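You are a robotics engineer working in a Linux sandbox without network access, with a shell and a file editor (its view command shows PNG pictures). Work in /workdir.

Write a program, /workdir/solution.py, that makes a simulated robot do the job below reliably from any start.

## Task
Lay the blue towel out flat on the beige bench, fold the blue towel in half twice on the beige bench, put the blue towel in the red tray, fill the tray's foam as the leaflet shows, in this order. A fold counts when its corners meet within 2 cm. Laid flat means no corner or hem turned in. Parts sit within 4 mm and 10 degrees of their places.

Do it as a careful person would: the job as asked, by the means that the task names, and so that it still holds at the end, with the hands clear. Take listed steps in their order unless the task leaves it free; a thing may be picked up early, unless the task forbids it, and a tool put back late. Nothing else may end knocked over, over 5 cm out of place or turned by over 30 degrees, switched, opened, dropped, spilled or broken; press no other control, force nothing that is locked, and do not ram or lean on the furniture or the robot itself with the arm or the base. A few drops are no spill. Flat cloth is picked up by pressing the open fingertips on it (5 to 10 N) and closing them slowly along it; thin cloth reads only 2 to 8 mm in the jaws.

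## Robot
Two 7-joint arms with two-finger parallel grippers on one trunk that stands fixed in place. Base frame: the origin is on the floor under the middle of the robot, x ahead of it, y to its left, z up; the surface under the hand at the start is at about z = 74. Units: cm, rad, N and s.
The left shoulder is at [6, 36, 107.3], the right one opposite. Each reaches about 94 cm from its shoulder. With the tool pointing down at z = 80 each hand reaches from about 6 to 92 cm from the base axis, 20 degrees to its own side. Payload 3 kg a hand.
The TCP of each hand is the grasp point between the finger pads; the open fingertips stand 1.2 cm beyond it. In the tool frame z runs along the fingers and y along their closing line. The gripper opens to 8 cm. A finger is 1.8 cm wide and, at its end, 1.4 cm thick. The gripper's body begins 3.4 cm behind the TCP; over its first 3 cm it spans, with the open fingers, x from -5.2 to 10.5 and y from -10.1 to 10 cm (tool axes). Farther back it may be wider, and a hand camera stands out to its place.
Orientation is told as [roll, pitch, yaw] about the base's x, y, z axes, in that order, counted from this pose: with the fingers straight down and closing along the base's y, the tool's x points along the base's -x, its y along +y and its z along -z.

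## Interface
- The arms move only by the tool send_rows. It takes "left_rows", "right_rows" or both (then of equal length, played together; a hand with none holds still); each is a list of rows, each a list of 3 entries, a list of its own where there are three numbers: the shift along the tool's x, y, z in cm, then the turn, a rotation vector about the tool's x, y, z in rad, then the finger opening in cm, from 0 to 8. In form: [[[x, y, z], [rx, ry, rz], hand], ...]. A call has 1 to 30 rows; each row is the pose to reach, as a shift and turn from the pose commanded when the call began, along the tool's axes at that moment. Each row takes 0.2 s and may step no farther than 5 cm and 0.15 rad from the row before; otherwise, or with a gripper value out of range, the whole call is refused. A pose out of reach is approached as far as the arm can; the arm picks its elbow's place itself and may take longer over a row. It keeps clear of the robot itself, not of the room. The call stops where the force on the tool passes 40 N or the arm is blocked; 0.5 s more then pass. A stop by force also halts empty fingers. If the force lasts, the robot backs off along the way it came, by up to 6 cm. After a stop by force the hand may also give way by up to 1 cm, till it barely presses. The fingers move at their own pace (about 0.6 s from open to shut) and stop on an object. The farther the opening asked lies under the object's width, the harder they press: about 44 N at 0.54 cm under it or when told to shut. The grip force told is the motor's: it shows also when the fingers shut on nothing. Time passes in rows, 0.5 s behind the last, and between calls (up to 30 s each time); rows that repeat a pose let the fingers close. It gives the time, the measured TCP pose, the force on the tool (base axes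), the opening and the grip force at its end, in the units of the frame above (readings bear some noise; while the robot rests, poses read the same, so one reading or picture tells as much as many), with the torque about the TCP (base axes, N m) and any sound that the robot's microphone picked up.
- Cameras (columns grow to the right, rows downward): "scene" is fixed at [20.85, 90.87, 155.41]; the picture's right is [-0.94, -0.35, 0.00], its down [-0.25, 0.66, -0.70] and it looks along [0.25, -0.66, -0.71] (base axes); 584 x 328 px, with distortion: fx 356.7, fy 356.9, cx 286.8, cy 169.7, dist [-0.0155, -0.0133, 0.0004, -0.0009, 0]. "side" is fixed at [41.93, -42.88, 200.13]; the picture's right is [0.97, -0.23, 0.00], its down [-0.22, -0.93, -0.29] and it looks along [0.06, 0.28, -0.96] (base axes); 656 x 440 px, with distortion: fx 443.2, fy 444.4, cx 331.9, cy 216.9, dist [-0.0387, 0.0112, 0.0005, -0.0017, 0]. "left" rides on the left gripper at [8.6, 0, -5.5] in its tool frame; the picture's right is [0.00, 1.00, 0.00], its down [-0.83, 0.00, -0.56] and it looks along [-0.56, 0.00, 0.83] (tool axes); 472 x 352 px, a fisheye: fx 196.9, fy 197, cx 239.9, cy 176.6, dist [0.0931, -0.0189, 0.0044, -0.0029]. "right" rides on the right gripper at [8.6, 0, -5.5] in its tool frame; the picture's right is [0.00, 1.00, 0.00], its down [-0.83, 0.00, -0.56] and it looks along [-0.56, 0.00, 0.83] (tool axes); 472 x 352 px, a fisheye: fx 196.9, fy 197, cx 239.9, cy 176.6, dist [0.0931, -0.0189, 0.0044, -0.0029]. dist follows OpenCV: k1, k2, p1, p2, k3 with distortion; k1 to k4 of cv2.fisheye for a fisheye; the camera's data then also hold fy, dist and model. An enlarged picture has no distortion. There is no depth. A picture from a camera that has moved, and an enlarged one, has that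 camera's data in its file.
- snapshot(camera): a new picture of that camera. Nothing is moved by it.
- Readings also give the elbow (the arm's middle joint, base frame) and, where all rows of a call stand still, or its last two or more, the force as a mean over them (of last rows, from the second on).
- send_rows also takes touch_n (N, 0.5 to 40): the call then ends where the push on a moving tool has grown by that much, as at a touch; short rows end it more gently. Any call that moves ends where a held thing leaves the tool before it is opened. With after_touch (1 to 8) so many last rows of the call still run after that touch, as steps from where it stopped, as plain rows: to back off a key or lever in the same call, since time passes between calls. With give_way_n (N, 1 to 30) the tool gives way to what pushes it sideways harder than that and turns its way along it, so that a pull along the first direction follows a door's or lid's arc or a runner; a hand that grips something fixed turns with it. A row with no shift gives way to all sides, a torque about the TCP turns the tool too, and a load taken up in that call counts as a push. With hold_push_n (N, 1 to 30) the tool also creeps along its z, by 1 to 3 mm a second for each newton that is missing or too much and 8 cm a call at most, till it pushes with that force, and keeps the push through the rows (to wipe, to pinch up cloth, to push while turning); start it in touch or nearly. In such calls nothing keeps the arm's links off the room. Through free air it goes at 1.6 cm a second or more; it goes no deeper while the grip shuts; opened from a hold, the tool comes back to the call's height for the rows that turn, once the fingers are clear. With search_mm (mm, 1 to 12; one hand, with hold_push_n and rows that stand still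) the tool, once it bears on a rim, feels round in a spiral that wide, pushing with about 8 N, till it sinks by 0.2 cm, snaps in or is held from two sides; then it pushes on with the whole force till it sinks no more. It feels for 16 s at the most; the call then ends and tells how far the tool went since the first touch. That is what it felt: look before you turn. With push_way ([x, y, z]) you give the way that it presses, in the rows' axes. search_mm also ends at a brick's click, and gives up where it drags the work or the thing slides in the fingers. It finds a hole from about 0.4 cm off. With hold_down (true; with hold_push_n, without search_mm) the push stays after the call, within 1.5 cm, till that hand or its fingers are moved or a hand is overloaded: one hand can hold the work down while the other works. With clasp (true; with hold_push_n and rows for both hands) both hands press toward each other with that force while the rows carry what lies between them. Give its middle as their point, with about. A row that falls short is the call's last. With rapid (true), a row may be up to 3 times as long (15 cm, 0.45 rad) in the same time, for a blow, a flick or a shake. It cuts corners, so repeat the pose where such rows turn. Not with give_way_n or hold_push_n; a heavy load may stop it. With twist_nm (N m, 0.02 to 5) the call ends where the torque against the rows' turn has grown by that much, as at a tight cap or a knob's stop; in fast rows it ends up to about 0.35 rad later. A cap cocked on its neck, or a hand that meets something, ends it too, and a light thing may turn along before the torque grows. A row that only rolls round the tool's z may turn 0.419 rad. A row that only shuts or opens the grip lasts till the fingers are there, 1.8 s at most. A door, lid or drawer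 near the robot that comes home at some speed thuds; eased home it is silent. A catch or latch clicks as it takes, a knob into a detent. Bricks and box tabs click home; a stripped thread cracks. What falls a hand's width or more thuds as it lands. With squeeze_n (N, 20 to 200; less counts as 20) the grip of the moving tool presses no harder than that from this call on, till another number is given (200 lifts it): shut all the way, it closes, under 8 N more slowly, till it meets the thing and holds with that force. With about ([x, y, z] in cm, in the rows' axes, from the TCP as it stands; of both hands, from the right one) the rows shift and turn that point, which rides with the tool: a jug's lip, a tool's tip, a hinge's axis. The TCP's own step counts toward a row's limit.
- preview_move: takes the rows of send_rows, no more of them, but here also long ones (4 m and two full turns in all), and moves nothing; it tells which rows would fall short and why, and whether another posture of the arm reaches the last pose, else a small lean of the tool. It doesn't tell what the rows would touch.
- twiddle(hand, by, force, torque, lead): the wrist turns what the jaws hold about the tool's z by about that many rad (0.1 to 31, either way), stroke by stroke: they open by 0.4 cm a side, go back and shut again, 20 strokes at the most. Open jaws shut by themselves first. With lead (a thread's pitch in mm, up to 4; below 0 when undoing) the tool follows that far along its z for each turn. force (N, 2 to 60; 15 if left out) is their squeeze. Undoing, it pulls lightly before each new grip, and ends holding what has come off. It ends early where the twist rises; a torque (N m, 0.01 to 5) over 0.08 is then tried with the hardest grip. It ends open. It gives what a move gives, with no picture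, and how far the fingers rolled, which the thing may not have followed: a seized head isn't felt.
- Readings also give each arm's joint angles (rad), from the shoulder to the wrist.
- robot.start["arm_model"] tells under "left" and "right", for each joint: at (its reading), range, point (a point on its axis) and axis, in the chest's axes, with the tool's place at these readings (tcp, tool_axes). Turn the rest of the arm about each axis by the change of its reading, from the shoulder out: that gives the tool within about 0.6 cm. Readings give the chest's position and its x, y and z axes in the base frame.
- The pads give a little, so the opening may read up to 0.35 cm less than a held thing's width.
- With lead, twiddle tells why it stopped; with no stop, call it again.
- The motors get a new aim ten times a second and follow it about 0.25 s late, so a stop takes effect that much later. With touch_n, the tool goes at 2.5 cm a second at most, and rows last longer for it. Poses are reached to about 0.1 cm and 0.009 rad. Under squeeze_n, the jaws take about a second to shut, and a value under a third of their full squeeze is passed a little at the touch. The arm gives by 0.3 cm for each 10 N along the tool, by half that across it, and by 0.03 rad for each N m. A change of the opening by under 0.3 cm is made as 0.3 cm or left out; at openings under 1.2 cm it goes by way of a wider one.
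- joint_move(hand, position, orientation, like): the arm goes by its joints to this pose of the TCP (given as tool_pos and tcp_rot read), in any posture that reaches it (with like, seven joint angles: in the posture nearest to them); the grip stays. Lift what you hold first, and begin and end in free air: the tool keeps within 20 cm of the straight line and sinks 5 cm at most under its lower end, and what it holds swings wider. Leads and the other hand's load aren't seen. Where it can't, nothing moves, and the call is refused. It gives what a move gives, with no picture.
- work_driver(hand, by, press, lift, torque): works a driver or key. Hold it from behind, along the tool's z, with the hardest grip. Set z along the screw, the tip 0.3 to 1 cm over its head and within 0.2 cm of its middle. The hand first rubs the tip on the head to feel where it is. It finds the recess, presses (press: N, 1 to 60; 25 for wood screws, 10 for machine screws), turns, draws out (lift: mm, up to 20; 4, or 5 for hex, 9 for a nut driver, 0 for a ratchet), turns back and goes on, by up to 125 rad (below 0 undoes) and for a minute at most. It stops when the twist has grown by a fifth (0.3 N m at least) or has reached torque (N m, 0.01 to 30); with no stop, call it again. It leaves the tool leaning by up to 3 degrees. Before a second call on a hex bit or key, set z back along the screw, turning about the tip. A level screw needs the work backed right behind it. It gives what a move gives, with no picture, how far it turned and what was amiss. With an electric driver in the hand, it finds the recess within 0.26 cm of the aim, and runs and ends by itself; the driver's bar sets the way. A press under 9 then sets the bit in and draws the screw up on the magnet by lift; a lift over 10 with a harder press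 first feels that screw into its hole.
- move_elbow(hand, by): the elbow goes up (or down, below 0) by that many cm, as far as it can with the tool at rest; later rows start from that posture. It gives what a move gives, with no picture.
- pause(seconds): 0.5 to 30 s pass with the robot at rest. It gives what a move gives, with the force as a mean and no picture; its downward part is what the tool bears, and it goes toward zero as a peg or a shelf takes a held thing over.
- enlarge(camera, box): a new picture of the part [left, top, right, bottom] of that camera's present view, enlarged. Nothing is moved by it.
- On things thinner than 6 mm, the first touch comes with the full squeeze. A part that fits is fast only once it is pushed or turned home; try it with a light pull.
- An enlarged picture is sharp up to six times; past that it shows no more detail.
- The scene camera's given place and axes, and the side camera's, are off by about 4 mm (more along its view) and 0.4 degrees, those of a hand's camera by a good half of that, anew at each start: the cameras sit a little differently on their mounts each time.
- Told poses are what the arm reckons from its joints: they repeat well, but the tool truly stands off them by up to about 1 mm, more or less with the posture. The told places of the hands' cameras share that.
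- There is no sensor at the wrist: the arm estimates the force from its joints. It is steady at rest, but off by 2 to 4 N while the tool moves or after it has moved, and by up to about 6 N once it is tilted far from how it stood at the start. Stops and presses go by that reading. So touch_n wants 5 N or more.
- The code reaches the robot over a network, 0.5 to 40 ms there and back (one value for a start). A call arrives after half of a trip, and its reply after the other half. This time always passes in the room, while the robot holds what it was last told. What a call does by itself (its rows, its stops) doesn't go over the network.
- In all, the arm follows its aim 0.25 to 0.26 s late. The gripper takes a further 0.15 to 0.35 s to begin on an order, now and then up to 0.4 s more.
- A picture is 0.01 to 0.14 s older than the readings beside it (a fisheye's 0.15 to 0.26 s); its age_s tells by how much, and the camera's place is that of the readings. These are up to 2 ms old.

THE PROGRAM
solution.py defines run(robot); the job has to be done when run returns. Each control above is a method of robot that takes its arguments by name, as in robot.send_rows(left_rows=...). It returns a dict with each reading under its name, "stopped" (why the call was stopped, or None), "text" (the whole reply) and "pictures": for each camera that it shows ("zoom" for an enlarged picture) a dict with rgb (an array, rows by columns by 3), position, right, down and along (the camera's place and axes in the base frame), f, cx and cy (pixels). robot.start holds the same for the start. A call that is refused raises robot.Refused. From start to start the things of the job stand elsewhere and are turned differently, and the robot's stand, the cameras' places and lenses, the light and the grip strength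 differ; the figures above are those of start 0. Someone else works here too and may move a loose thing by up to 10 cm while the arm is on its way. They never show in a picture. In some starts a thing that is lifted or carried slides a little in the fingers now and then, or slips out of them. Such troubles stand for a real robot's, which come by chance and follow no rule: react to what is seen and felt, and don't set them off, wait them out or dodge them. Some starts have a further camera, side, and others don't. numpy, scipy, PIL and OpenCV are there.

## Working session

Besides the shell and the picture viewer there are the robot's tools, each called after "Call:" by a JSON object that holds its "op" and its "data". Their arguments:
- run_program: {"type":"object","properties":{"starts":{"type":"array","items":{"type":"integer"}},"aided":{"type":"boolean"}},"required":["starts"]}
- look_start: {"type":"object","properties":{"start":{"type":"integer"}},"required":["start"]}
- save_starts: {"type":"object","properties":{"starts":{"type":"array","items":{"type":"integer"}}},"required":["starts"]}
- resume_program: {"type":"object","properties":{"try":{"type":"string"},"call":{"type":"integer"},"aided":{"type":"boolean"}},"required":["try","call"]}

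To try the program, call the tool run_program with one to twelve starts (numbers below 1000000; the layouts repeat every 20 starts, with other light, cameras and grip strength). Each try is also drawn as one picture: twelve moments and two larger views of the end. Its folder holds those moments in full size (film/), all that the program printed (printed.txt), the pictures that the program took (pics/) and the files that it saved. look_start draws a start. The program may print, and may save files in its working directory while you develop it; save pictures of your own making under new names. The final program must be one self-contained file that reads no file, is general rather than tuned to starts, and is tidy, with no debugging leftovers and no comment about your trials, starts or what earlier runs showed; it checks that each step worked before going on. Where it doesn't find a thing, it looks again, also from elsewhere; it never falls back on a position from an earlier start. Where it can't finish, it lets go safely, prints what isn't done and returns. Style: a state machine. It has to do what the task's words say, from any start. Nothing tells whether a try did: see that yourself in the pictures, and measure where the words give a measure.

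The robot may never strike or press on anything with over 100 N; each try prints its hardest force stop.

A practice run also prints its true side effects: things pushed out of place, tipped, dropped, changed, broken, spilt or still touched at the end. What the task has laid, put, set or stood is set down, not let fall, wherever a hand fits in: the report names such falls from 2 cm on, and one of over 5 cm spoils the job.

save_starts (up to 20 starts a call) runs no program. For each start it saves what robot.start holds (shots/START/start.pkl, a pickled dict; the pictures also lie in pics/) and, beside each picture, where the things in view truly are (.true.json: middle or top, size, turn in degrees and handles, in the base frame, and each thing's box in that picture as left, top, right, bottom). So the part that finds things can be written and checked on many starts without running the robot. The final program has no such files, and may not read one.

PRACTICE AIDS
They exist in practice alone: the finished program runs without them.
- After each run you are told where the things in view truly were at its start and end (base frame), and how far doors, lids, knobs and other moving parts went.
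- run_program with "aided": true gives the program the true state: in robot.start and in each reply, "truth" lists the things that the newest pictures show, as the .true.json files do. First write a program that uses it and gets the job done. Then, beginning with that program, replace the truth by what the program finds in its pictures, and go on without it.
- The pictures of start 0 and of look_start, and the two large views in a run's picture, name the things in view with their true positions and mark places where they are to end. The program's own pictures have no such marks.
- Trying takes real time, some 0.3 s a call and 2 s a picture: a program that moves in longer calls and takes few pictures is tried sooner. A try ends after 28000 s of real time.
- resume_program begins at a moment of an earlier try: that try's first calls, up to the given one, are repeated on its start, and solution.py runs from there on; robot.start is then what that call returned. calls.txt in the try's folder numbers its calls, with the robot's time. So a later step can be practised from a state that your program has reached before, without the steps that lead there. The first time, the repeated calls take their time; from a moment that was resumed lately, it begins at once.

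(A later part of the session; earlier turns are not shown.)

View /workdir/tmp/a.png

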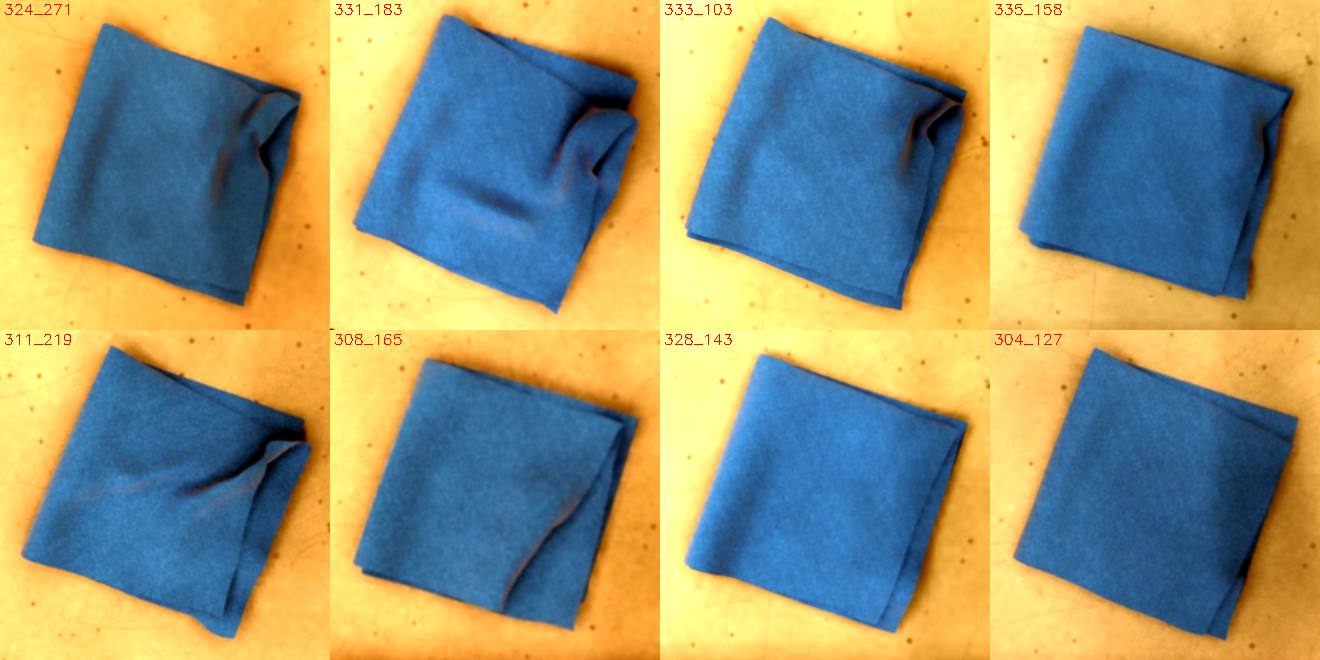

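```bash
cd /workdir; sed -n 200,440p src/3_parts.py
```

```text
    def inspect(self, hand, part, goal):
        """Looks at a part and what is round it, with the hand turned to take it: from close above, and failing that from higher up."""
        rig, height, half = self.rig, 87, 8
        grasp = self.plan(hand, part, goal)[0]
        for _ in range(5):
            if rig.aim[hand][6] < 8:
                rig.fingers(**{hand: 8})
            self.travel(hand, self.hover(part, grasp, height), height)
            view = rig.look(hand, grasp, half, 77, half / 160)
            found = {p: pose for p, (pose, fallen) in self.spot_parts(hand, view).items() if not fallen}
            if part not in found:
                need(height == 87, f"the {part.name} does not stand where it did")
                height, half = 96, 12
                continue
            self.parts.update({p: pose for p, pose in found.items() if p is part or norm(pose[:2] - grasp[:2]) < 7})
            self.note_heap(hand, view)
            before, grasp = grasp, self.plan(hand, part, goal)[0]
            if norm(grasp[:2] - before[:2]) < 1.5 and abs(grasp[3] - before[3]) < 0.6:
                return
            height, half = 87, 8
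        raise Setback(f"the {part.name} cannot be placed")

    def grip(self, hand, part, grasp, put):
        """Comes down round a part at one waypoint and closes on it, to take it to another."""
        rig = self.rig
        rig.move(**{hand: [way(grasp, 87, grasp[3], grasp[4:6], 8), way(z=BENCH_Z + self.shape(part)[:, 2].max() + 2.5, grip=grasp[6])]})
        need(rig.attempt(step=1.5, options={"touch_n": 8}, **{hand: grasp}) or rig.pos[hand][2] < grasp[2] + 0.25,
             f"a finger met something by the {part.name}")
        rig.fingers({"squeeze_n": 40}, **{hand: [0, 0]})
        self.check_held(hand, part, put)
        self.carried = hand, part, filled(way(grip=put[6]), grasp)

    def take(self, hand, part, goal, shallow=False):
        """Grips a standing part; gives the waypoint at which to set it down."""
        grasp, put, clear = self.plan(hand, part, goal, shallow)
        print('take', hand[0], part.name[:3], '%.1f' % clear, np.round(grasp[:6], 1), np.round(put[3], 1), end=' ') #DEV
        need(clear > -0.5 or shallow, f"no room to take the {part.name}")
        self.grip(hand, part, grasp, put)
        return put

    def check_held(self, hand, part, put):
        need(abs(self.rig.width[hand] - put[6] + 1) < 0.5, f"the {part.name} is not in the fingers")

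    def let_go(self, hand, opening):
        self.carried = None
        self.rig.fingers(**{hand: [opening] * 3})
        self.rig.move(hold=1, **{hand: in_reach(hand, filled(way(z=87), self.rig.aim[hand]))})

    def land(self, hand, put):
        """Lowers the held part till it touches, and leaves it there."""
        self.rig.attempt(step=0.4, options={"touch_n": 6}, **{hand: way(z=put[2] - 1.0)})
        print('set %.2f' % (self.rig.pos[hand][2] - put[2]), self.rig.width[hand]) #DEV
        self.let_go(hand, put[6])

    def set_down(self, hand, part, put):
        """Carries a part to a waypoint on the bench and leaves it there."""
        self.travel(hand, put, put[2] + CARRY, part)
        self.check_held(hand, part, put)
        self.land(hand, put)

    def shift(self, hand, part, goal):
        """Stands a part elsewhere on the bench; one that is close to the towel is taken by its very top and eased away first."""
        self.inspect(hand, part, goal)
        pose = self.parts[part]
        close = norm(self.heap[:, :2] - pose[:2]).min(initial=np.inf) < part.width() / 2 + 1
        put = self.take(hand, part, goal, shallow=close)
        if close:
            obstacles = self.obstacles(part)[:, :2]
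            aside = max(pose[:2] + 5 * COMPASS.T, key=lambda xy: norm(obstacles - xy).min())
            self.rig.move(step=1.0, **{hand: [way(z=put[2] + 0.3), way(aside)]})
        self.set_down(hand, part, put)
        self.parts[part] = goal

    def examine(self, hand, part):
        """Looks at a part that seems to have fallen from straight above; tells whether it has."""
        middle = posed(self.shape(part), self.parts[part]).mean(0)
        pose = self.rig.overhead(hand, middle, 99)
        pose[2] = max(pose[2], 103 if room(pose, self.obstacles()) < 1 else 0)
        self.rig.fingers(**{hand: 8})
        self.travel(hand, pose, pose[2])
        view = self.rig.look(hand, middle, 9, 77, 0.05)
        found = self.spot_parts(hand, view)
        self.note_heap(hand, view)
        if part in found:
            self.note(part, *found[part])
        else:
            self.fallen.discard(part)
        return part in self.fallen

    def side_grip(self, hand, part, xy, yaw, tips):
        """The merit of having a fallen part between the fingers with each of some leans, and the waypoint for the first."""
        obstacles, across = self.obstacles(part), part.width(np.pi / 2)
        obstacles, options = obstacles[norm(obstacles[:, :2] - xy) < 24], []
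        for turn in wrap(yaw) + 2 * np.pi * vec(-1, 0, 1):
            poses = [way(xy, BENCH_Z + (3.6 if tip < 0 else 1.45 + 0.3 * tip), turn, leaning(towards(turn), tip), across + 1.8) for tip in tips]
            if strain(hand, poses[0]) < 8:
                clear = min(room(pose, obstacles) for pose in poses)
                options.append((min(2 * clear - 1, 10 * clear - 4, 3) - 0.5 * max(strain(hand, pose) for pose in poses), poses[0]))
        return max(options, key=lambda option: option[0], default=(-np.inf, None))

    def stand_up(self, hand, part):
        """Grips a fallen part aslant and turns it onto its foot; where that cannot be done, it is first laid in a better place."""
        rig, level = self.rig, max(3.5, part.height - 4)
        for _ in range(3):
            if not self.examine(hand, part):
                return
            pose = self.parts[part]
            xy = pose[:2] + towards(pose[3]) * level
            merit, grasp = self.side_grip(hand, part, xy, pose[3], SLANTS[:1])
            aslant, flip = merit > -1.5, 0
            if not aslant:
                merit, grasp, flip = max(((*self.side_grip(hand, part, xy, pose[3] + f, [0]), f) for f in (0, np.pi)), key=lambda o: o[0])
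            need(merit > -8, f"no room to take the fallen {part.name}")
            options, others = [], np.reshape([place[:2] for other, place in self.parts.items() if other is not part], (-1, 2))
            for spot in grid(np.arange(self.edge + 7, self.leaflet[0] - 9, 4), np.arange(self.home[1] + 48, self.end - 6, 4)).reshape(-1, 2):
                for yaw in np.arange(8) * np.pi / 4:
                    worth, put = self.side_grip(hand, part, spot, yaw, SLANTS)
                    cost, lay = (0, put) if aslant or put is None else self.side_grip(hand, part, spot, yaw + flip, [0])
                    crowding = max(0, 7 - norm(others - spot).min(initial=7))
                    options.append((min(worth, 1.5) + min(cost, 0) - crowding - 0.02 * norm(spot - xy), lay, yaw))
            _, put, yaw = max(options, key=lambda option: option[0])
            print('  side', part.name[:3], aslant, '%.1f %.1f' % (merit, _), grasp, put, end=' ') #DEV
            put[6] -= 0.9
            self.grip(hand, part, grasp, put)
            self.travel(hand, put, put[2] + CARRY, part)
            if aslant:
                rig.move(turn=0.1, **{hand: [way(z=put[2] + CARRY + (level - 1) * np.sin(SLANTS[0] - tip), lean=leaning(towards(yaw), tip))
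                                             for tip in np.linspace(*SLANTS, 6)[1:]]})
                put[2] = BENCH_Z + level + 0.2
            self.check_held(hand, part, put)
            self.land(hand, put)
            self.note(part, vec(*(put[:2] - towards(yaw) * level * (not aslant)), BENCH_Z, yaw + np.pi / 2 * aslant), not aslant)
        need(not self.examine(hand, part), f"the {part.name} does not stay standing")

    # ----- the tray and its foam

    def berth(self):
        """The place at which the tray leaves room for the work on the towel."""
        return self.home - vec(0, 7, 0, 0)

    def dock(self):
        """The place at which the left hand, upright, reaches all of the foam."""
        pose = self.home.copy()
        while pose[1] < self.leaflet[1] - 15 and (pose[1] < -10 or norm(pocket_of(COUPLING, pose)[:2] - SHOULDER["left"][:2]) > 69):
            pose[1] += 0.5
        return pose

    def slide_tray(self, goal):
        """Draws the tray to a place, unless it is there, by the middle of its right wall."""
        rig = self.rig
        self.find_tray()
        if norm(self.tray[:2] - goal[:2]) < 1.5:
            return
        start, end = (posed([1.0, -11.2, 2.3], pose) for pose in (self.tray, goal))
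        self.travel("right", way(start, 88, self.tray[3], (0, 0), 8), 88)
        rig.move(right=way(z=79.5, grip=3.4))
        need(rig.attempt(step=1.0, options={"touch_n": 8}, right=way(z=start[2])), "a finger met the tray's rim")
        rig.fingers({"squeeze_n": 40}, right=[0, 0])
        need(0.1 < rig.width["right"] < 1.5, "the tray's wall is not in the fingers")
        try:
            rig.move(step=1.0, turn=0.04, hold=1, right=way(end, yaw=goal[3]))
        finally:
            self.let_go("right", 3.0)
        self.tray = goal.copy()
        self.find_tray()
        self.parts.update({part: pocket_of(part, self.tray) for part in self.seated})
        need(norm(self.tray[:2] - goal[:2]) < 1.5, "the tray did not follow")

    def gauge_foam(self, hand):
        """Fits the foam's pose and the seat of a hand's camera to views of the empty pockets from several sides."""
        rig, views = self.rig, []
        middle = posed([-11, 0, 0], self.tray)[:2]
        self.travel(hand, way(middle, 92, 0, (0, 0), 8), 92)
        for turn, offset, z in ((0, 4, 92), (0, 0, 83), (1.5, 4, 90), (2.9, 3, 87)):
            yaw = -SIGN[hand] * turn
            rig.move(hold=2, **{hand: way(middle + towards(yaw) * offset, max(z, 87 if self.seated else 0), yaw, (0, 0), 8)})
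            view = rig.look(hand, middle, (6.5, 11), FOAM_Z, 0.04)
            rays = pocket_rays(view, self.tray, self.loose())
            if rays:
                views.append((view.eye, rays, rig.axes[hand]))
        need(len(views) > 2, "the foam's pockets are not in sight")

        def misfit(p):
            tray, errors = vec(p[0], p[1], BENCH_Z, p[2]), [(p[3:] + rig.trim[hand]) * np.repeat([0.7, 30], 3)]
            for eye, rays, axes in views:
                turn = Rotation.from_rotvec(axes @ p[6:]).as_matrix()
                errors.append(pocket_misfit(eye + axes @ p[3:6], {k: r @ turn.T for k, r in rays.items()}, tray))
            return np.concatenate(errors)

        fit = least_squares(misfit, np.r_[self.tray[[0, 1, 3]], np.zeros(6)], loss="soft_l1", f_scale=0.03, x_scale="jac", max_nfev=30)
        print('gauge', fit.x, '%.3f' % np.median(np.abs(fit.fun))) #DEV
        need(np.median(np.abs(fit.fun)) < 0.07, "the foam's pockets do not match")
        self.tray[[0, 1, 3]] = fit.x[:3]
        rig.trim[hand] = rig.trim[hand] + fit.x[3:]

    def insert(self, hand, part):
        """Takes a part from the bench and sinks it into its pocket."""
        rig, pocket = self.rig, pocket_of(part, self.tray)
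        self.inspect(hand, part, pocket)
        put = self.take(hand, part, pocket)
        rim = put[2] + FOAM_Z - POCKET_Z
        self.travel(hand, put, self.carried[2][2] + CARRY, part)
        self.check_held(hand, part, put)
        rig.move(hold=1, **{hand: way(z=rim + 1.8)})
        rig.attempt(step=0.3, options={"touch_n": 8}, **{hand: way(z=put[2] - 0.4)})
        touched = rig.pos[hand][2]
        print('in', rig.pos[hand] - put[:3], rig.width[hand], end=' ') #DEV
        if touched > put[2] + 0.8:
            rig.attempt(hold=9, options={"hold_push_n": 10, "search_mm": 5, "push_way": (-rig.axes[hand][2]).tolist()}, **{hand: way()})
            print('  search', rig.pos[hand] - put[:3], rig.force[hand], rig.width[hand], end=' ') #DEV
        self.carried[2][2] += max(0, touched - rim)
        need(rig.pos[hand][2] < max(rim - 0.7, touched - 1.3), f"the {part.name} does not go into its pocket")
        self.parts[part] = pocket
        self.seated.append(part)
        self.let_go(hand, put[6])

    def sits(self, hand, part):
        """Whether a part shows where it would if it sat on the floor of its pocket."""
        pocket = pocket_of(part, self.tray)
        view = self.rig.look(hand, pocket, 7, POCKET_Z + part.marker[:, 2].mean(), 0.05)
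        found = find_parts(view, self.paper[hand], ~view.silhouette(posed(part.marker, pocket), 1.2), {part: POCKET_Z})
        print('seat', found[part][:2] - pocket[:2] if found else None) #DEV
        return part in found and norm(found[part][:2] - pocket[:2]) < 0.28

    def reseat(self, hand, part):
        """Straightens a part that sits askew in its pocket between the jaws, from another side than before, and presses it down."""
        rig, pocket = self.rig, pocket_of(part, self.tray)
        holds = [(twist, 0, part.waist + 0.35) for twist in ((0, np.pi / 2) if part is BITS else (0,))]
        _, clear, grasp = max((self.stance(hand, part, pocket, hold, 1.1, across=rig.aim[hand][3]) for hold in holds), key=lambda s: s[0])
        need(clear > -0.3, f"no room to get at the {part.name}")
        print('  reseat', '%.1f' % clear, grasp, end=' ') #DEV
        rig.move(**{hand: [way(grasp, 87, grasp[3], (0, 0), 8), way(z=POCKET_Z + part.height + 3.5, grip=grasp[6])]})
        rig.attempt(step=1.0, options={"touch_n": 8}, **{hand: grasp})
        rig.fingers({"squeeze_n": 25}, **{hand: [0, 0]})
        if rig.width[hand] > 1:
            rig.attempt(step=0.3, options={"touch_n": 8}, **{hand: way(z=grasp[2] - 0.9)})
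        print(rig.pos[hand][2] - grasp[2], rig.width[hand], end=' ') #DEV
        self.let_go(hand, max(rig.width[hand] + 0.9, grasp[6] - 1.3))
```

```bash
cd /workdir; wc -l src/*; cat src/5_job.py
```

```text
  168 src/0_base.py
  217 src/1_see.py
  196 src/2_rig.py
  437 src/3_parts.py
  575 src/4_towel.py
  263 src/5_job.py
 1856 total
# ---------------------------------------------------------------- the job

STEPS = ("lay the towel flat", "fold it twice", "put it in the tray", "fill the foam", "put the tray back")

# state: (how often it may be entered, where to go on after a setback in it)
STATES = {
    "survey": (3, "survey"),
    "clear": (8, "clear"),
    "make_room": (12, "make_room"),
    "assess": (40, "make_room"),
    "spread": (12, "make_room"),
    "draw_out": (14, "make_room"),
    "shake_out": (10, "make_room"),
    "fold_once": (7, "make_room"),
    "fold_twice": (7, "make_room"),
    "even_out": (7, "make_room"),
    "stow": (6, "make_room"),
    "settle": (2, "dock"),
    "dock": (10, "dock"),
    "fill": (20, "dock"),
    "seat": (6, "dock"),
    "tidy": (3, "tidy"),
}


class Job:
    """The state machine: each state does its step, checks it and names the next state."""

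    def __init__(self, robot):
        self.robot, self.rig = robot, Rig(robot)
        self.bench = Bench(self.rig)
        self.towel = Towel(self.rig, self.bench)
        self.visits, self.misses, self.done, self.rim = Counter(), Counter(), set(), None
        self.tried, self.sitting = [], set()

    def run(self, state="survey"):
        while state:
            limit, fallback = STATES[state]
            self.visits[state] += 1
            if self.visits[state] > limit:
                print(f"Giving up on '{state}'.")
                state = None if state in ("survey", "tidy") else "tidy"
                continue
            try:
                print('>>', state, self.mark()) #DEV
                state = getattr(self, state)()
            except (Setback, self.robot.Refused) as trouble:
                print(f"Setback in '{state}': {trouble}")
                self.let_go()
                state = fallback
        undone = [step for step in STEPS if step not in self.done]
        print("Not done: " + "; ".join(undone) if undone else "The job is done.")

    def let_go(self):
        """Puts down whatever is held and takes the open hands up."""
        rig, bench = self.rig, self.bench
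        with suppress(Setback, self.robot.Refused):
            if bench.carried and rig.width[bench.carried[0]] > 1:
                bench.set_down(*bench.carried)
            elif not bench.carried and self.towel.lane is not None:
                self.towel.put_down()
        bench.carried = None
        for hand in HANDS:
            with suppress(self.robot.Refused):
                rig.fingers(**{hand: [min(8, max(rig.aim[hand][6], rig.width[hand] + 1.5, 3))] * 3})
                rig.rise(hand, 88)

    # ----- making ready

    def survey(self):
        self.bench.survey()
        self.towel.lane = self.bench.home[1] + 23.7
        self.towel.centre = self.towel.hint = vec(self.bench.edge + 22, self.towel.lane + 7)
        return "clear"

    def in_the_way(self, part, pose):
        return pose[1] - part.width() / 2 < self.bench.home[1] + 53

    def clear(self):
        """Stands the parts that are in the towel's way farther off."""
        bench = self.bench
        if self.visits["clear"] > 1:
            self.towel.ready(ELBOW_UP)
        bench.find_loose()
        while True:
            blocking = [part for part, pose in bench.parts.items() if self.in_the_way(part, pose)]
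            if not blocking:
                bench.withdraw("left")
                return "make_room"
            part = max(blocking, key=lambda p: p.height - 3 * self.misses[p])
            self.misses[part] += 1
            bench.shift("left", part, bench.free_spot("left", part, (bench.edge + 4, bench.leaflet[0] - 7), (bench.home[1] + 57, bench.end - 4)))
            self.misses[part] = 0

    def make_room(self):
        """Has the tray a little to the right, and the arms ready for the towel."""
        bench = self.bench
        if norm(bench.tray[:2] - bench.berth()[:2]) > 1.5:
            if self.visits["make_room"] > 1:
                self.towel.ready(ELBOW_UP)
            bench.slide_tray(bench.berth())
        bench.heap = bench.heap[:0]
        self.towel.ready(ELBOW_OUT)
        return "assess"

    # ----- the towel

    def look(self, folds):
        """Looks at the towel; tells whether it lies neatly with so many folds."""
        self.rim = self.towel.view(*((13, 105) if folds == 2 else (21, 116)))
        self.info(folds) #DEV
        return is_neat(self.towel.scene, self.rim, folds)

    def juts(self):
        """Whether the doubled towel lies as the second fold needs it, with its near right corner over the bench's edge."""
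        box = Rectangle(self.rim)
        return box.size[0] > box.size[1] and heading(box.u) < -0.1 and self.bench.edge - self.rim[:, 0].min() > 0.7

    def assess(self):
        """Takes up the folding where it stopped, or chooses what brings the towel nearer to lying flat."""
        flat, box = self.look(0), Rectangle(self.rim)
        if STEPS[1] in self.done and self.overhang() < 0.5:
            return "settle"
        if self.misses["fold"] and is_neat(self.towel.scene, self.rim, 2, STEPS[1] in self.done) and self.misses["stow"] < 3:
            self.misses["stow"] += 1
            return "stow" if STEPS[1] in self.done else "even_out"
        if STEPS[0] in self.done and is_neat(self.towel.scene, self.rim, 1, min(self.misses["fold"], 1)) and self.juts() and self.misses["fold"] < 4:
            return "fold_twice"
        self.done -= set(STEPS[:3])
        self.misses["stow"] = self.misses["fold"] = 0
        near = box.centre[0] - box.size[0] / 2 - self.bench.edge
        if flat and abs(box.centre[1] - self.towel.lane) < 4 and near < 6:
            self.done.add(STEPS[0])
            self.tried = []
            return "fold_once"
        if box.size[1] > 25 and area(self.rim) > 450 and near < 1 and self.tried[-2:] != ["draw_out"] * 2:
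            return "draw_out"
        if area(self.rim) < 320 and self.visits["fold_twice"] and "shake_out" not in self.tried[-1:]:
            return "shake_out"
        patience = 4 if area(self.rim) > 700 else 2
        return "shake_out" if self.tried[-patience:] == ["spread"] * patience else "spread"

    def spread(self):
        """Takes the likeliest hem: of a doubled towel the open side, of one with a corner turned in one that ends there."""
        candidates = hems(self.rim)[:4]
        if not self.tried and self.visits["fold_once"] and area(self.rim) > 480:
            candidates.sort(key=lambda hem: self.rim[list(hem[1:]), 1].sum())
        elif area(self.rim) > 0.95 * TOWEL_SIDE ** 2:
            self.misses["flat"] += 1
            candidates = candidates if self.misses["flat"] % 2 else candidates[::-1]
        choice = self.towel.hem_grasps(self.rim, candidates)
        if not choice:
            return "shake_out"
        self.towel.spread(*choice)
        self.tried.append("spread")
        return "assess"

    def draw_out(self):
        self.tried.append("draw_out")
        self.towel.draw_out(self.rim)
        return "assess"

    def shake_out(self):
        self.tried.append("shake_out")
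        self.towel.shake_out(self.rim)
        return "assess"

    def fold_once(self):
        self.towel.fold_once(self.rim)
        need(self.look(1), "the first fold is not neat")
        return "fold_twice"

    def fold_twice(self):
        self.misses["fold"] += 1
        self.towel.fold_twice(self.rim, self.misses["fold"] - 1)
        self.look(2)
        need(np.abs(Rectangle(self.rim).size - 17.3).max() < 1.8, "the towel is not folded twice")
        return "even_out"

    def stroke(self, turn, floor):
        """Strokes the top layer home, if it lies short of the corner that is ahead and to the right of a heading."""
        for _ in range(2):
            u = towards(turn + wrap(heading(Rectangle(self.rim).u) - turn, np.pi / 2))
            options = [(*axes, shortfall(self.towel.scene, self.rim, *axes)) for axes in ((u, -perp(u)), (-perp(u), u))]
            out, side, short = max(options, key=lambda option: option[2])
            print('  short', [o[2] for o in options]) #DEV
            if not short:
                break
            self.towel.stroke(corner_of(self.rim, out, side), out, side, short, floor)
            self.look(2)

    def even_out(self):
        self.stroke(0, 0)
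        need(is_neat(self.towel.scene, self.rim, 2), "the second fold is not neat")
        self.done.add(STEPS[1])
        return "stow"

    def overhang(self):
        """How far the towel reaches beyond the tray's compartment."""
        tray = self.bench.tray
        along = towards(tray[3])
        return box_distance((self.rim - posed(COMPARTMENT, tray)[:2]) @ np.array([along, perp(along)]).T, (11.1, 10.7)).max()

    def stow(self):
        self.bench.slide_tray(self.bench.berth())
        self.towel.stow(self.rim)
        self.look(2)
        print('  inside %.1f' % self.overhang(), 'groove %.1f' % grooves(self.towel.scene, self.rim, 2.2)) #DEV
        need(self.overhang() < 5, "the towel is not in the tray")
        return "settle"

    def settle(self):
        """Makes good what the way into the tray has shifted."""
        if self.overhang() < 0.5:
            self.stroke(np.pi, COMPARTMENT[2])
        if self.overhang() < 0.5 and grooves(self.towel.scene, self.rim, 2.2) < 6:
            self.done.add(STEPS[2])
        return "dock"

    # ----- the foam

    def dock(self):
        """Brings the foam within the left hand's reach, and finds it and the parts that are still to go in."""
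        bench = self.bench
        self.towel.ready(ELBOW_UP)
        bench.withdraw("left")
        bench.slide_tray(bench.dock())
        bench.find_loose()
        need(not bench.lost or self.visits["dock"] > 3, "not in sight: " + ", ".join(part.name for part in bench.lost))
        if not bench.loose():
            return "tidy"
        bench.gauge_foam("left")
        return "fill"

    def fill(self):
        self.bench.insert("left", self.bench.loose()[0])
        return "seat"

    def seat(self):
        """Checks the part that went in last, and works it home if it sits askew."""
        bench, part = self.bench, self.bench.seated[-1]
        for tries in range(4):
            if bench.sits("left", part):
                self.sitting.add(part)
                break
            if tries < 3:
                bench.reseat("left", part)
        if len(self.sitting) == len(LEAFLET_ORDER):
            self.done.add(STEPS[3])
        return "fill" if bench.loose() else "tidy"

    def tidy(self):
        """Slides the tray back to where it stood and takes the hands away."""
        bench = self.bench
        if STEPS[3] not in self.done:
            self.towel.ready(ELBOW_UP)
        bench.withdraw("left")
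        bench.slide_tray(bench.home)
        self.done.add(STEPS[4])


def run(robot):
    Job(robot).run()
```

```bash
cd /workdir; cat src/2_rig.py; cat build.py sub.py
```

```text
# ---------------------------------------------------------------- the arms

class Rig:
    """The two arms, moved through waypoints in the base frame."""

    def __init__(self, robot):
        self.robot = robot
        self.pos, self.axes, self.aim, self.width, self.force, self.joints = {}, {}, {}, {}, {}, {}
        self.elbow, self.mount, self.text = {}, {}, ""
        self.read(robot.start)
        for h in HANDS:
            self.aim[h] = self.measured(h, min(8.0, self.width[h]))
            cam, back = dict(robot.start["pictures"][h]), self.axes[h].T
            cam["position"] = back @ (cam["position"] - self.pos[h])
            cam.update({k: back @ cam[k] for k in ("right", "down", "along")})
            self.mount[h] = cam
        self.trim = {h: np.zeros(6) for h in HANDS}

    def read(self, reply):
        self.text = reply.get("text", "")
        for h in HANDS:
            self.pos[h] = vec(*reply[h + "_tool_pos"])
            self.axes[h] = Rotation.from_euler("xyz", reply[h + "_tcp_rot"]).as_matrix() @ DOWN
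            self.width[h] = reply[h + "_gripper_width"]
            self.force[h] = vec(*reply.get(h + "_mean force", reply[h + "_ft_force"]))
            self.joints[h], self.elbow[h] = vec(*reply[h + "_joint angles"]), vec(*reply[h + "_elbow"])

    def measured(self, hand, grip, about=None):
        """Where a hand is, as a waypoint; of the yaws that fit, the one nearest to about or to the wrist's turn."""
        along = self.axes[hand][:, 2]
        lean = unit(vec(along[1], -along[0])) * np.arccos(np.clip(-along[2], -1, 1))
        yaw = heading((frame(0, lean) @ DOWN).T @ self.axes[hand] @ DOWN[:, 0])
        if about is None:
            about = bearing(hand, self.pos[hand]) + SIGN[hand] * self.joints[hand][6]
        return vec(*self.pos[hand], about + wrap(yaw - about), *lean, grip)

    def rows(self, paths, step, turn=0.145, hold=0):
        """Poses in small steps through each hand's waypoints, the hands keeping time; the last is held for some more."""
        paths = {h: list(np.atleast_2d(w)) for h, w in paths.items()}
        rows = {h: [self.aim[h]] for h in paths}
        for i in range(max(map(len, paths.values()))):
            goals = {h: filled(w[min(i, len(w) - 1)], rows[h][-1]) for h, w in paths.items()}
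            count = max(max(norm(d[:3]) / step, np.hypot(d[3], norm(d[4:6])) / turn + 0.05)
                        for d in (goals[h] - rows[h][-1] for h in paths))
            for h in paths:
                line = np.linspace(rows[h][-1], goals[h], int(np.ceil(count)) + 1)[1:]
                line[:, 6] = goals[h][6]
                rows[h].extend(line)
        return {h: poses[1:] + poses[-1:] * hold for h, poses in rows.items()}

    def feasible(self, **paths):
        """Whether the arms could run through waypoints without falling short."""
        rows = {h + "_rows": self.relative(h, poses[:30]) for h, poses in self.rows(paths, 10, 0.5).items()}
        self.preview = self.robot.preview_move(**rows)["text"] #DEV
        return "fall short" not in self.preview #DEV
        return "fall short" not in self.robot.preview_move(**rows)["text"]

    def play(self, rows, options):
        """Sends poses; if a call is cut short, gives those that are left, from the one it stopped in."""
        count = len(next(iter(rows.values())))
        for first in range(0, count, 30):
            if not self.send({h: poses[first:first + 30] for h, poses in rows.items()}, options or {}):
                stop = re.search(r"(?:stopped in|the arm can:) rows? (\d+)", self.text)
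                return {h: poses[min(first + (int(stop[1]) if stop else 1), count) - 1:] for h, poses in rows.items()}
        return None

    def attempt(self, step=4.5, turn=0.145, hold=0, options=None, **paths):
        """Runs the hands through their waypoints, together; tells whether they got to the last."""
        return not self.play(self.rows(paths, step, turn, hold), options)

    def move(self, step=4.5, turn=0.145, hold=0, options=None, **paths):
        """Runs the hands to their last waypoints, going on past a pose that is just out of reach and after one passing jolt."""
        rest, jolted = self.play(self.rows(paths, step, turn, hold), options), False
        for _ in range(10):
            if not rest:
                return
            short = re.search(r"short by ([\d.]+) cm and ([\d.]+) rad", self.text)
            if short:
                last = all(np.allclose(poses[0], poses[-1]) for poses in rest.values())
                need(float(short[1]) < (0.4 if last else 2.6) and float(short[2]) < (0.04 if last else 0.2), "a pose is out of reach")
                rest = None if last else self.play(self.rows({h: poses[1:] for h, poses in rest.items()}, step, turn), options)
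            else:
                need("its limit" in self.text and not jolted and max(norm(self.force[h]) for h in rest) < 12, "a move was cut short")
                rest, jolted = self.play(self.rows(rest, min(step, 1.5), turn / 2), options), True
        need(not rest, "a move keeps falling short")

    def rub(self, step=4.5, hold=0, options=None, **paths):
        """Runs a short, light move in touch with the bench, going on from where a passing jolt stopped it."""
        rows = self.rows(paths, step, hold=hold)
        for _ in range(8):
            rows = self.play(self.rows(rows, 4.5), options)
            if not rows or "stopped in" not in self.text or max(norm(self.force[h]) for h in rows) > 25:
                return

    def send(self, poses, options):
        reply = self.robot.send_rows(**{h + "_rows": self.relative(h, p) for h, p in poses.items()}, **options)
        self.read(reply)
        cut = reply["stopped"] or "approached as far" in reply["text"]
        for h, p in poses.items():
            self.aim[h] = self.measured(h, p[-1][6]) if cut or "hold_push_n" in options else p[-1]
        return not cut

    def relative(self, hand, poses):
        aim = self.aim[hand]
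        back = frame(aim[3], aim[4:6]).T
        return [[(back @ (p[:3] - aim[:3])).tolist(),
                 Rotation.from_matrix(back @ frame(p[3], p[4:6])).as_rotvec().tolist(), float(p[6])] for p in poses]

    def fingers(self, options=None, **openings):
        """Rows that only work the grippers."""
        return self.attempt(options=options, **{h: [way(grip=g) for g in np.atleast_1d(gs)] for h, gs in openings.items()})

    def rise(self, hand, z):
        """Takes a hand straight up; a wrist that is bent far backward is straightened on the way."""
        pose = filled(way(z=max(z, self.aim[hand][2])), self.aim[hand])
        if self.joints[hand][5] < -0.4:
            pose[4:6] += leaning(self.elbow[hand][:2] - pose[:2], 0.04 * (pose[2] - self.aim[hand][2]))
        self.attempt(step=2, **{hand: in_reach(hand, pose)})

    def posture(self, hand, goal, like):
        """Takes a hand to a waypoint with its joints near the given ones."""
        angles = Rotation.from_matrix(frame(goal[3], goal[4:6]) @ DOWN).as_euler("xyz")
        self.read(self.robot.joint_move(hand=hand, position=goal[:3].tolist(), orientation=angles.tolist(), like=list(like)))
        self.aim[hand] = self.measured(hand, self.aim[hand][6], goal[3])

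    def trimmed(self, hand, cam, trim):
        """A hand's picture with its camera's place corrected by a shift and a turn in the tool's axes."""
        axes = self.axes[hand]
        turn = Rotation.from_rotvec(axes @ trim[3:]).as_matrix()
        return dict(cam, position=cam["position"] + axes @ trim[:3], **{k: turn @ cam[k] for k in ("right", "down", "along")})

    def shoot(self, hand, centre, half, z=BENCH_Z):
        """An enlarged picture of a patch of a level plane, from a hand's camera."""
        hx, hy = np.broadcast_to(half, 2)
        patch = grid(centre[0] + vec(-hx, 0, hx), centre[1] + vec(-hy, 0, hy), [z]).reshape(-1, 3)
        uv = project(self.mount[hand], (patch - self.pos[hand]) @ self.axes[hand])
        size = np.array(self.mount[hand]["rgb"].shape[1::-1])
        low = np.clip(uv.min(0), 0, size - 20)
        high = np.clip(uv.max(0), low + 20, size)
        cam = self.robot.enlarge(camera=hand, box=[int(v) for v in (*low, *high)])["pictures"]["zoom"]
        return self.trimmed(hand, cam, self.trim[hand])

    def look(self, hand, centre, half, z=BENCH_Z, res=0.1):
        return TopView(self.shoot(hand, centre, half, z), centre, np.add(half, 2), z, res)

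    def overhead(self, hand, xy, height, pitch=0.3):
        """The waypoint that puts a hand's camera over xy, or as near to that as it reaches."""
        p = vec(xy[0], xy[1], height) - frame(0, (0, pitch)) @ self.mount[hand]["position"]
        pose = way(p, p[2], 0, (0, pitch), 8)
        while norm(stretch_of(hand, pose)) > 70:
            pose[:2] += unit(SHOULDER[hand][:2] - pose[:2])
            pose[5] = max(pose[5] - 0.03, 0)
        return pose


def room(pose, obstacles):
    """The least distance between the gripper, at a waypoint, and some points."""
    q, gap = (obstacles - pose[:3]) @ frame(pose[3], pose[4:6]), pose[6] / 2
    boxes = (((0, 0, -13.4), (3.8, 10.1, 10)), ((2.65, 0, -13.4), (7.85, 5.5, 10)),
             ((0, 0, -2.1), (1.1, gap + 2.6, 1.3)), ((0, 0, 0.2), (0.9, gap + 1.5, 1.0)))
    return min(box_distance(q - middle, half).min(initial=20) for middle, half in boxes)


def shell(pose):
    """Points on the gripper's body at a waypoint."""
    housing, camera = (grid(xs, np.linspace(-y, y, 7), [-3.4, -8, -13]).reshape(-1, 3) for xs, y in (([-3.8, 0, 3.8], 10), ([-5.2, 7, 10.5], 5.5)))
    return np.vstack([housing, camera]) @ frame(pose[3], pose[4:6]).T + pose[:3]


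def stretch_of(hand, pose):
    """From an arm's shoulder to its wrist, at a waypoint."""
    along, back = frame(pose[3], pose[4:6])[:, 2], SHOULDER[hand] - pose[:3]
    return 8.8 * unit(back - along * (back @ along)) - 21.1 * along - back


def in_reach(hand, pose, least=24, homeward=None):
    """A waypoint, leant as much as it takes for the arm to be neither at full stretch nor folded up."""
    pose, homeward = pose.copy(), SHOULDER[hand][:2] - pose[:2] if homeward is None else homeward
    for _ in range(20):
        span = norm(stretch_of(hand, pose))
        if least < span < 71.3:
            break
        pose[4:6] += leaning(homeward, 0.04 if span > 50 else -0.04)
    return pose


def strain(hand, pose):
    """A penalty for a waypoint near the limits of an arm with its elbow up."""
    stretch, level = stretch_of(hand, pose), pose[3] - bearing(hand, pose)
    span, length = norm(stretch[:2]), norm(stretch)
    dip = 0.21 + np.arccos(min((length ** 2 + 475) / (78.6 * length), 1)) - np.arctan2(stretch[2], span)
    forearm = vec(*unit(stretch[:2]) * np.cos(dip), -np.sin(dip)) @ frame(pose[3], pose[4:6])
    roll = wrap(np.arctan2(-forearm[1], -forearm[0]) - level)
    turn, bend = SIGN[hand] * (level + wrap(roll, np.pi)), np.arccos(forearm[2]) * np.cos(roll)
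    return (0.05 * abs(turn) + 20 * max(0, turn - 1.7, -3.3 - turn) + 12 * max(0, 0.15 - bend)
            + 0.3 * max(0, 24 - span) + 2 * max(0, length - 68))
import glob,sys,re
src='\n\n'.join(open(f).read().rstrip()+'\n' for f in sorted(glob.glob('/workdir/src/*.py')))
open('/workdir/main.py','w').write(src)
if 'final' in sys.argv:
    out=''.join(l for l in src.splitlines(True) if '#DEV' not in l and 'DBG' not in l)
    open('/workdir/solution.py','w').write(out)
def sub(f,a,b):
    f='/workdir/src/'+{0:'0_base',1:'1_see',2:'2_rig',3:'3_parts',4:'4_towel',5:'5_job'}[f]+'.py'
    s=open(f).read(); assert s.count(a)==1,(f,a,s.count(a)); open(f,'w').write(s.replace(a,b))
```

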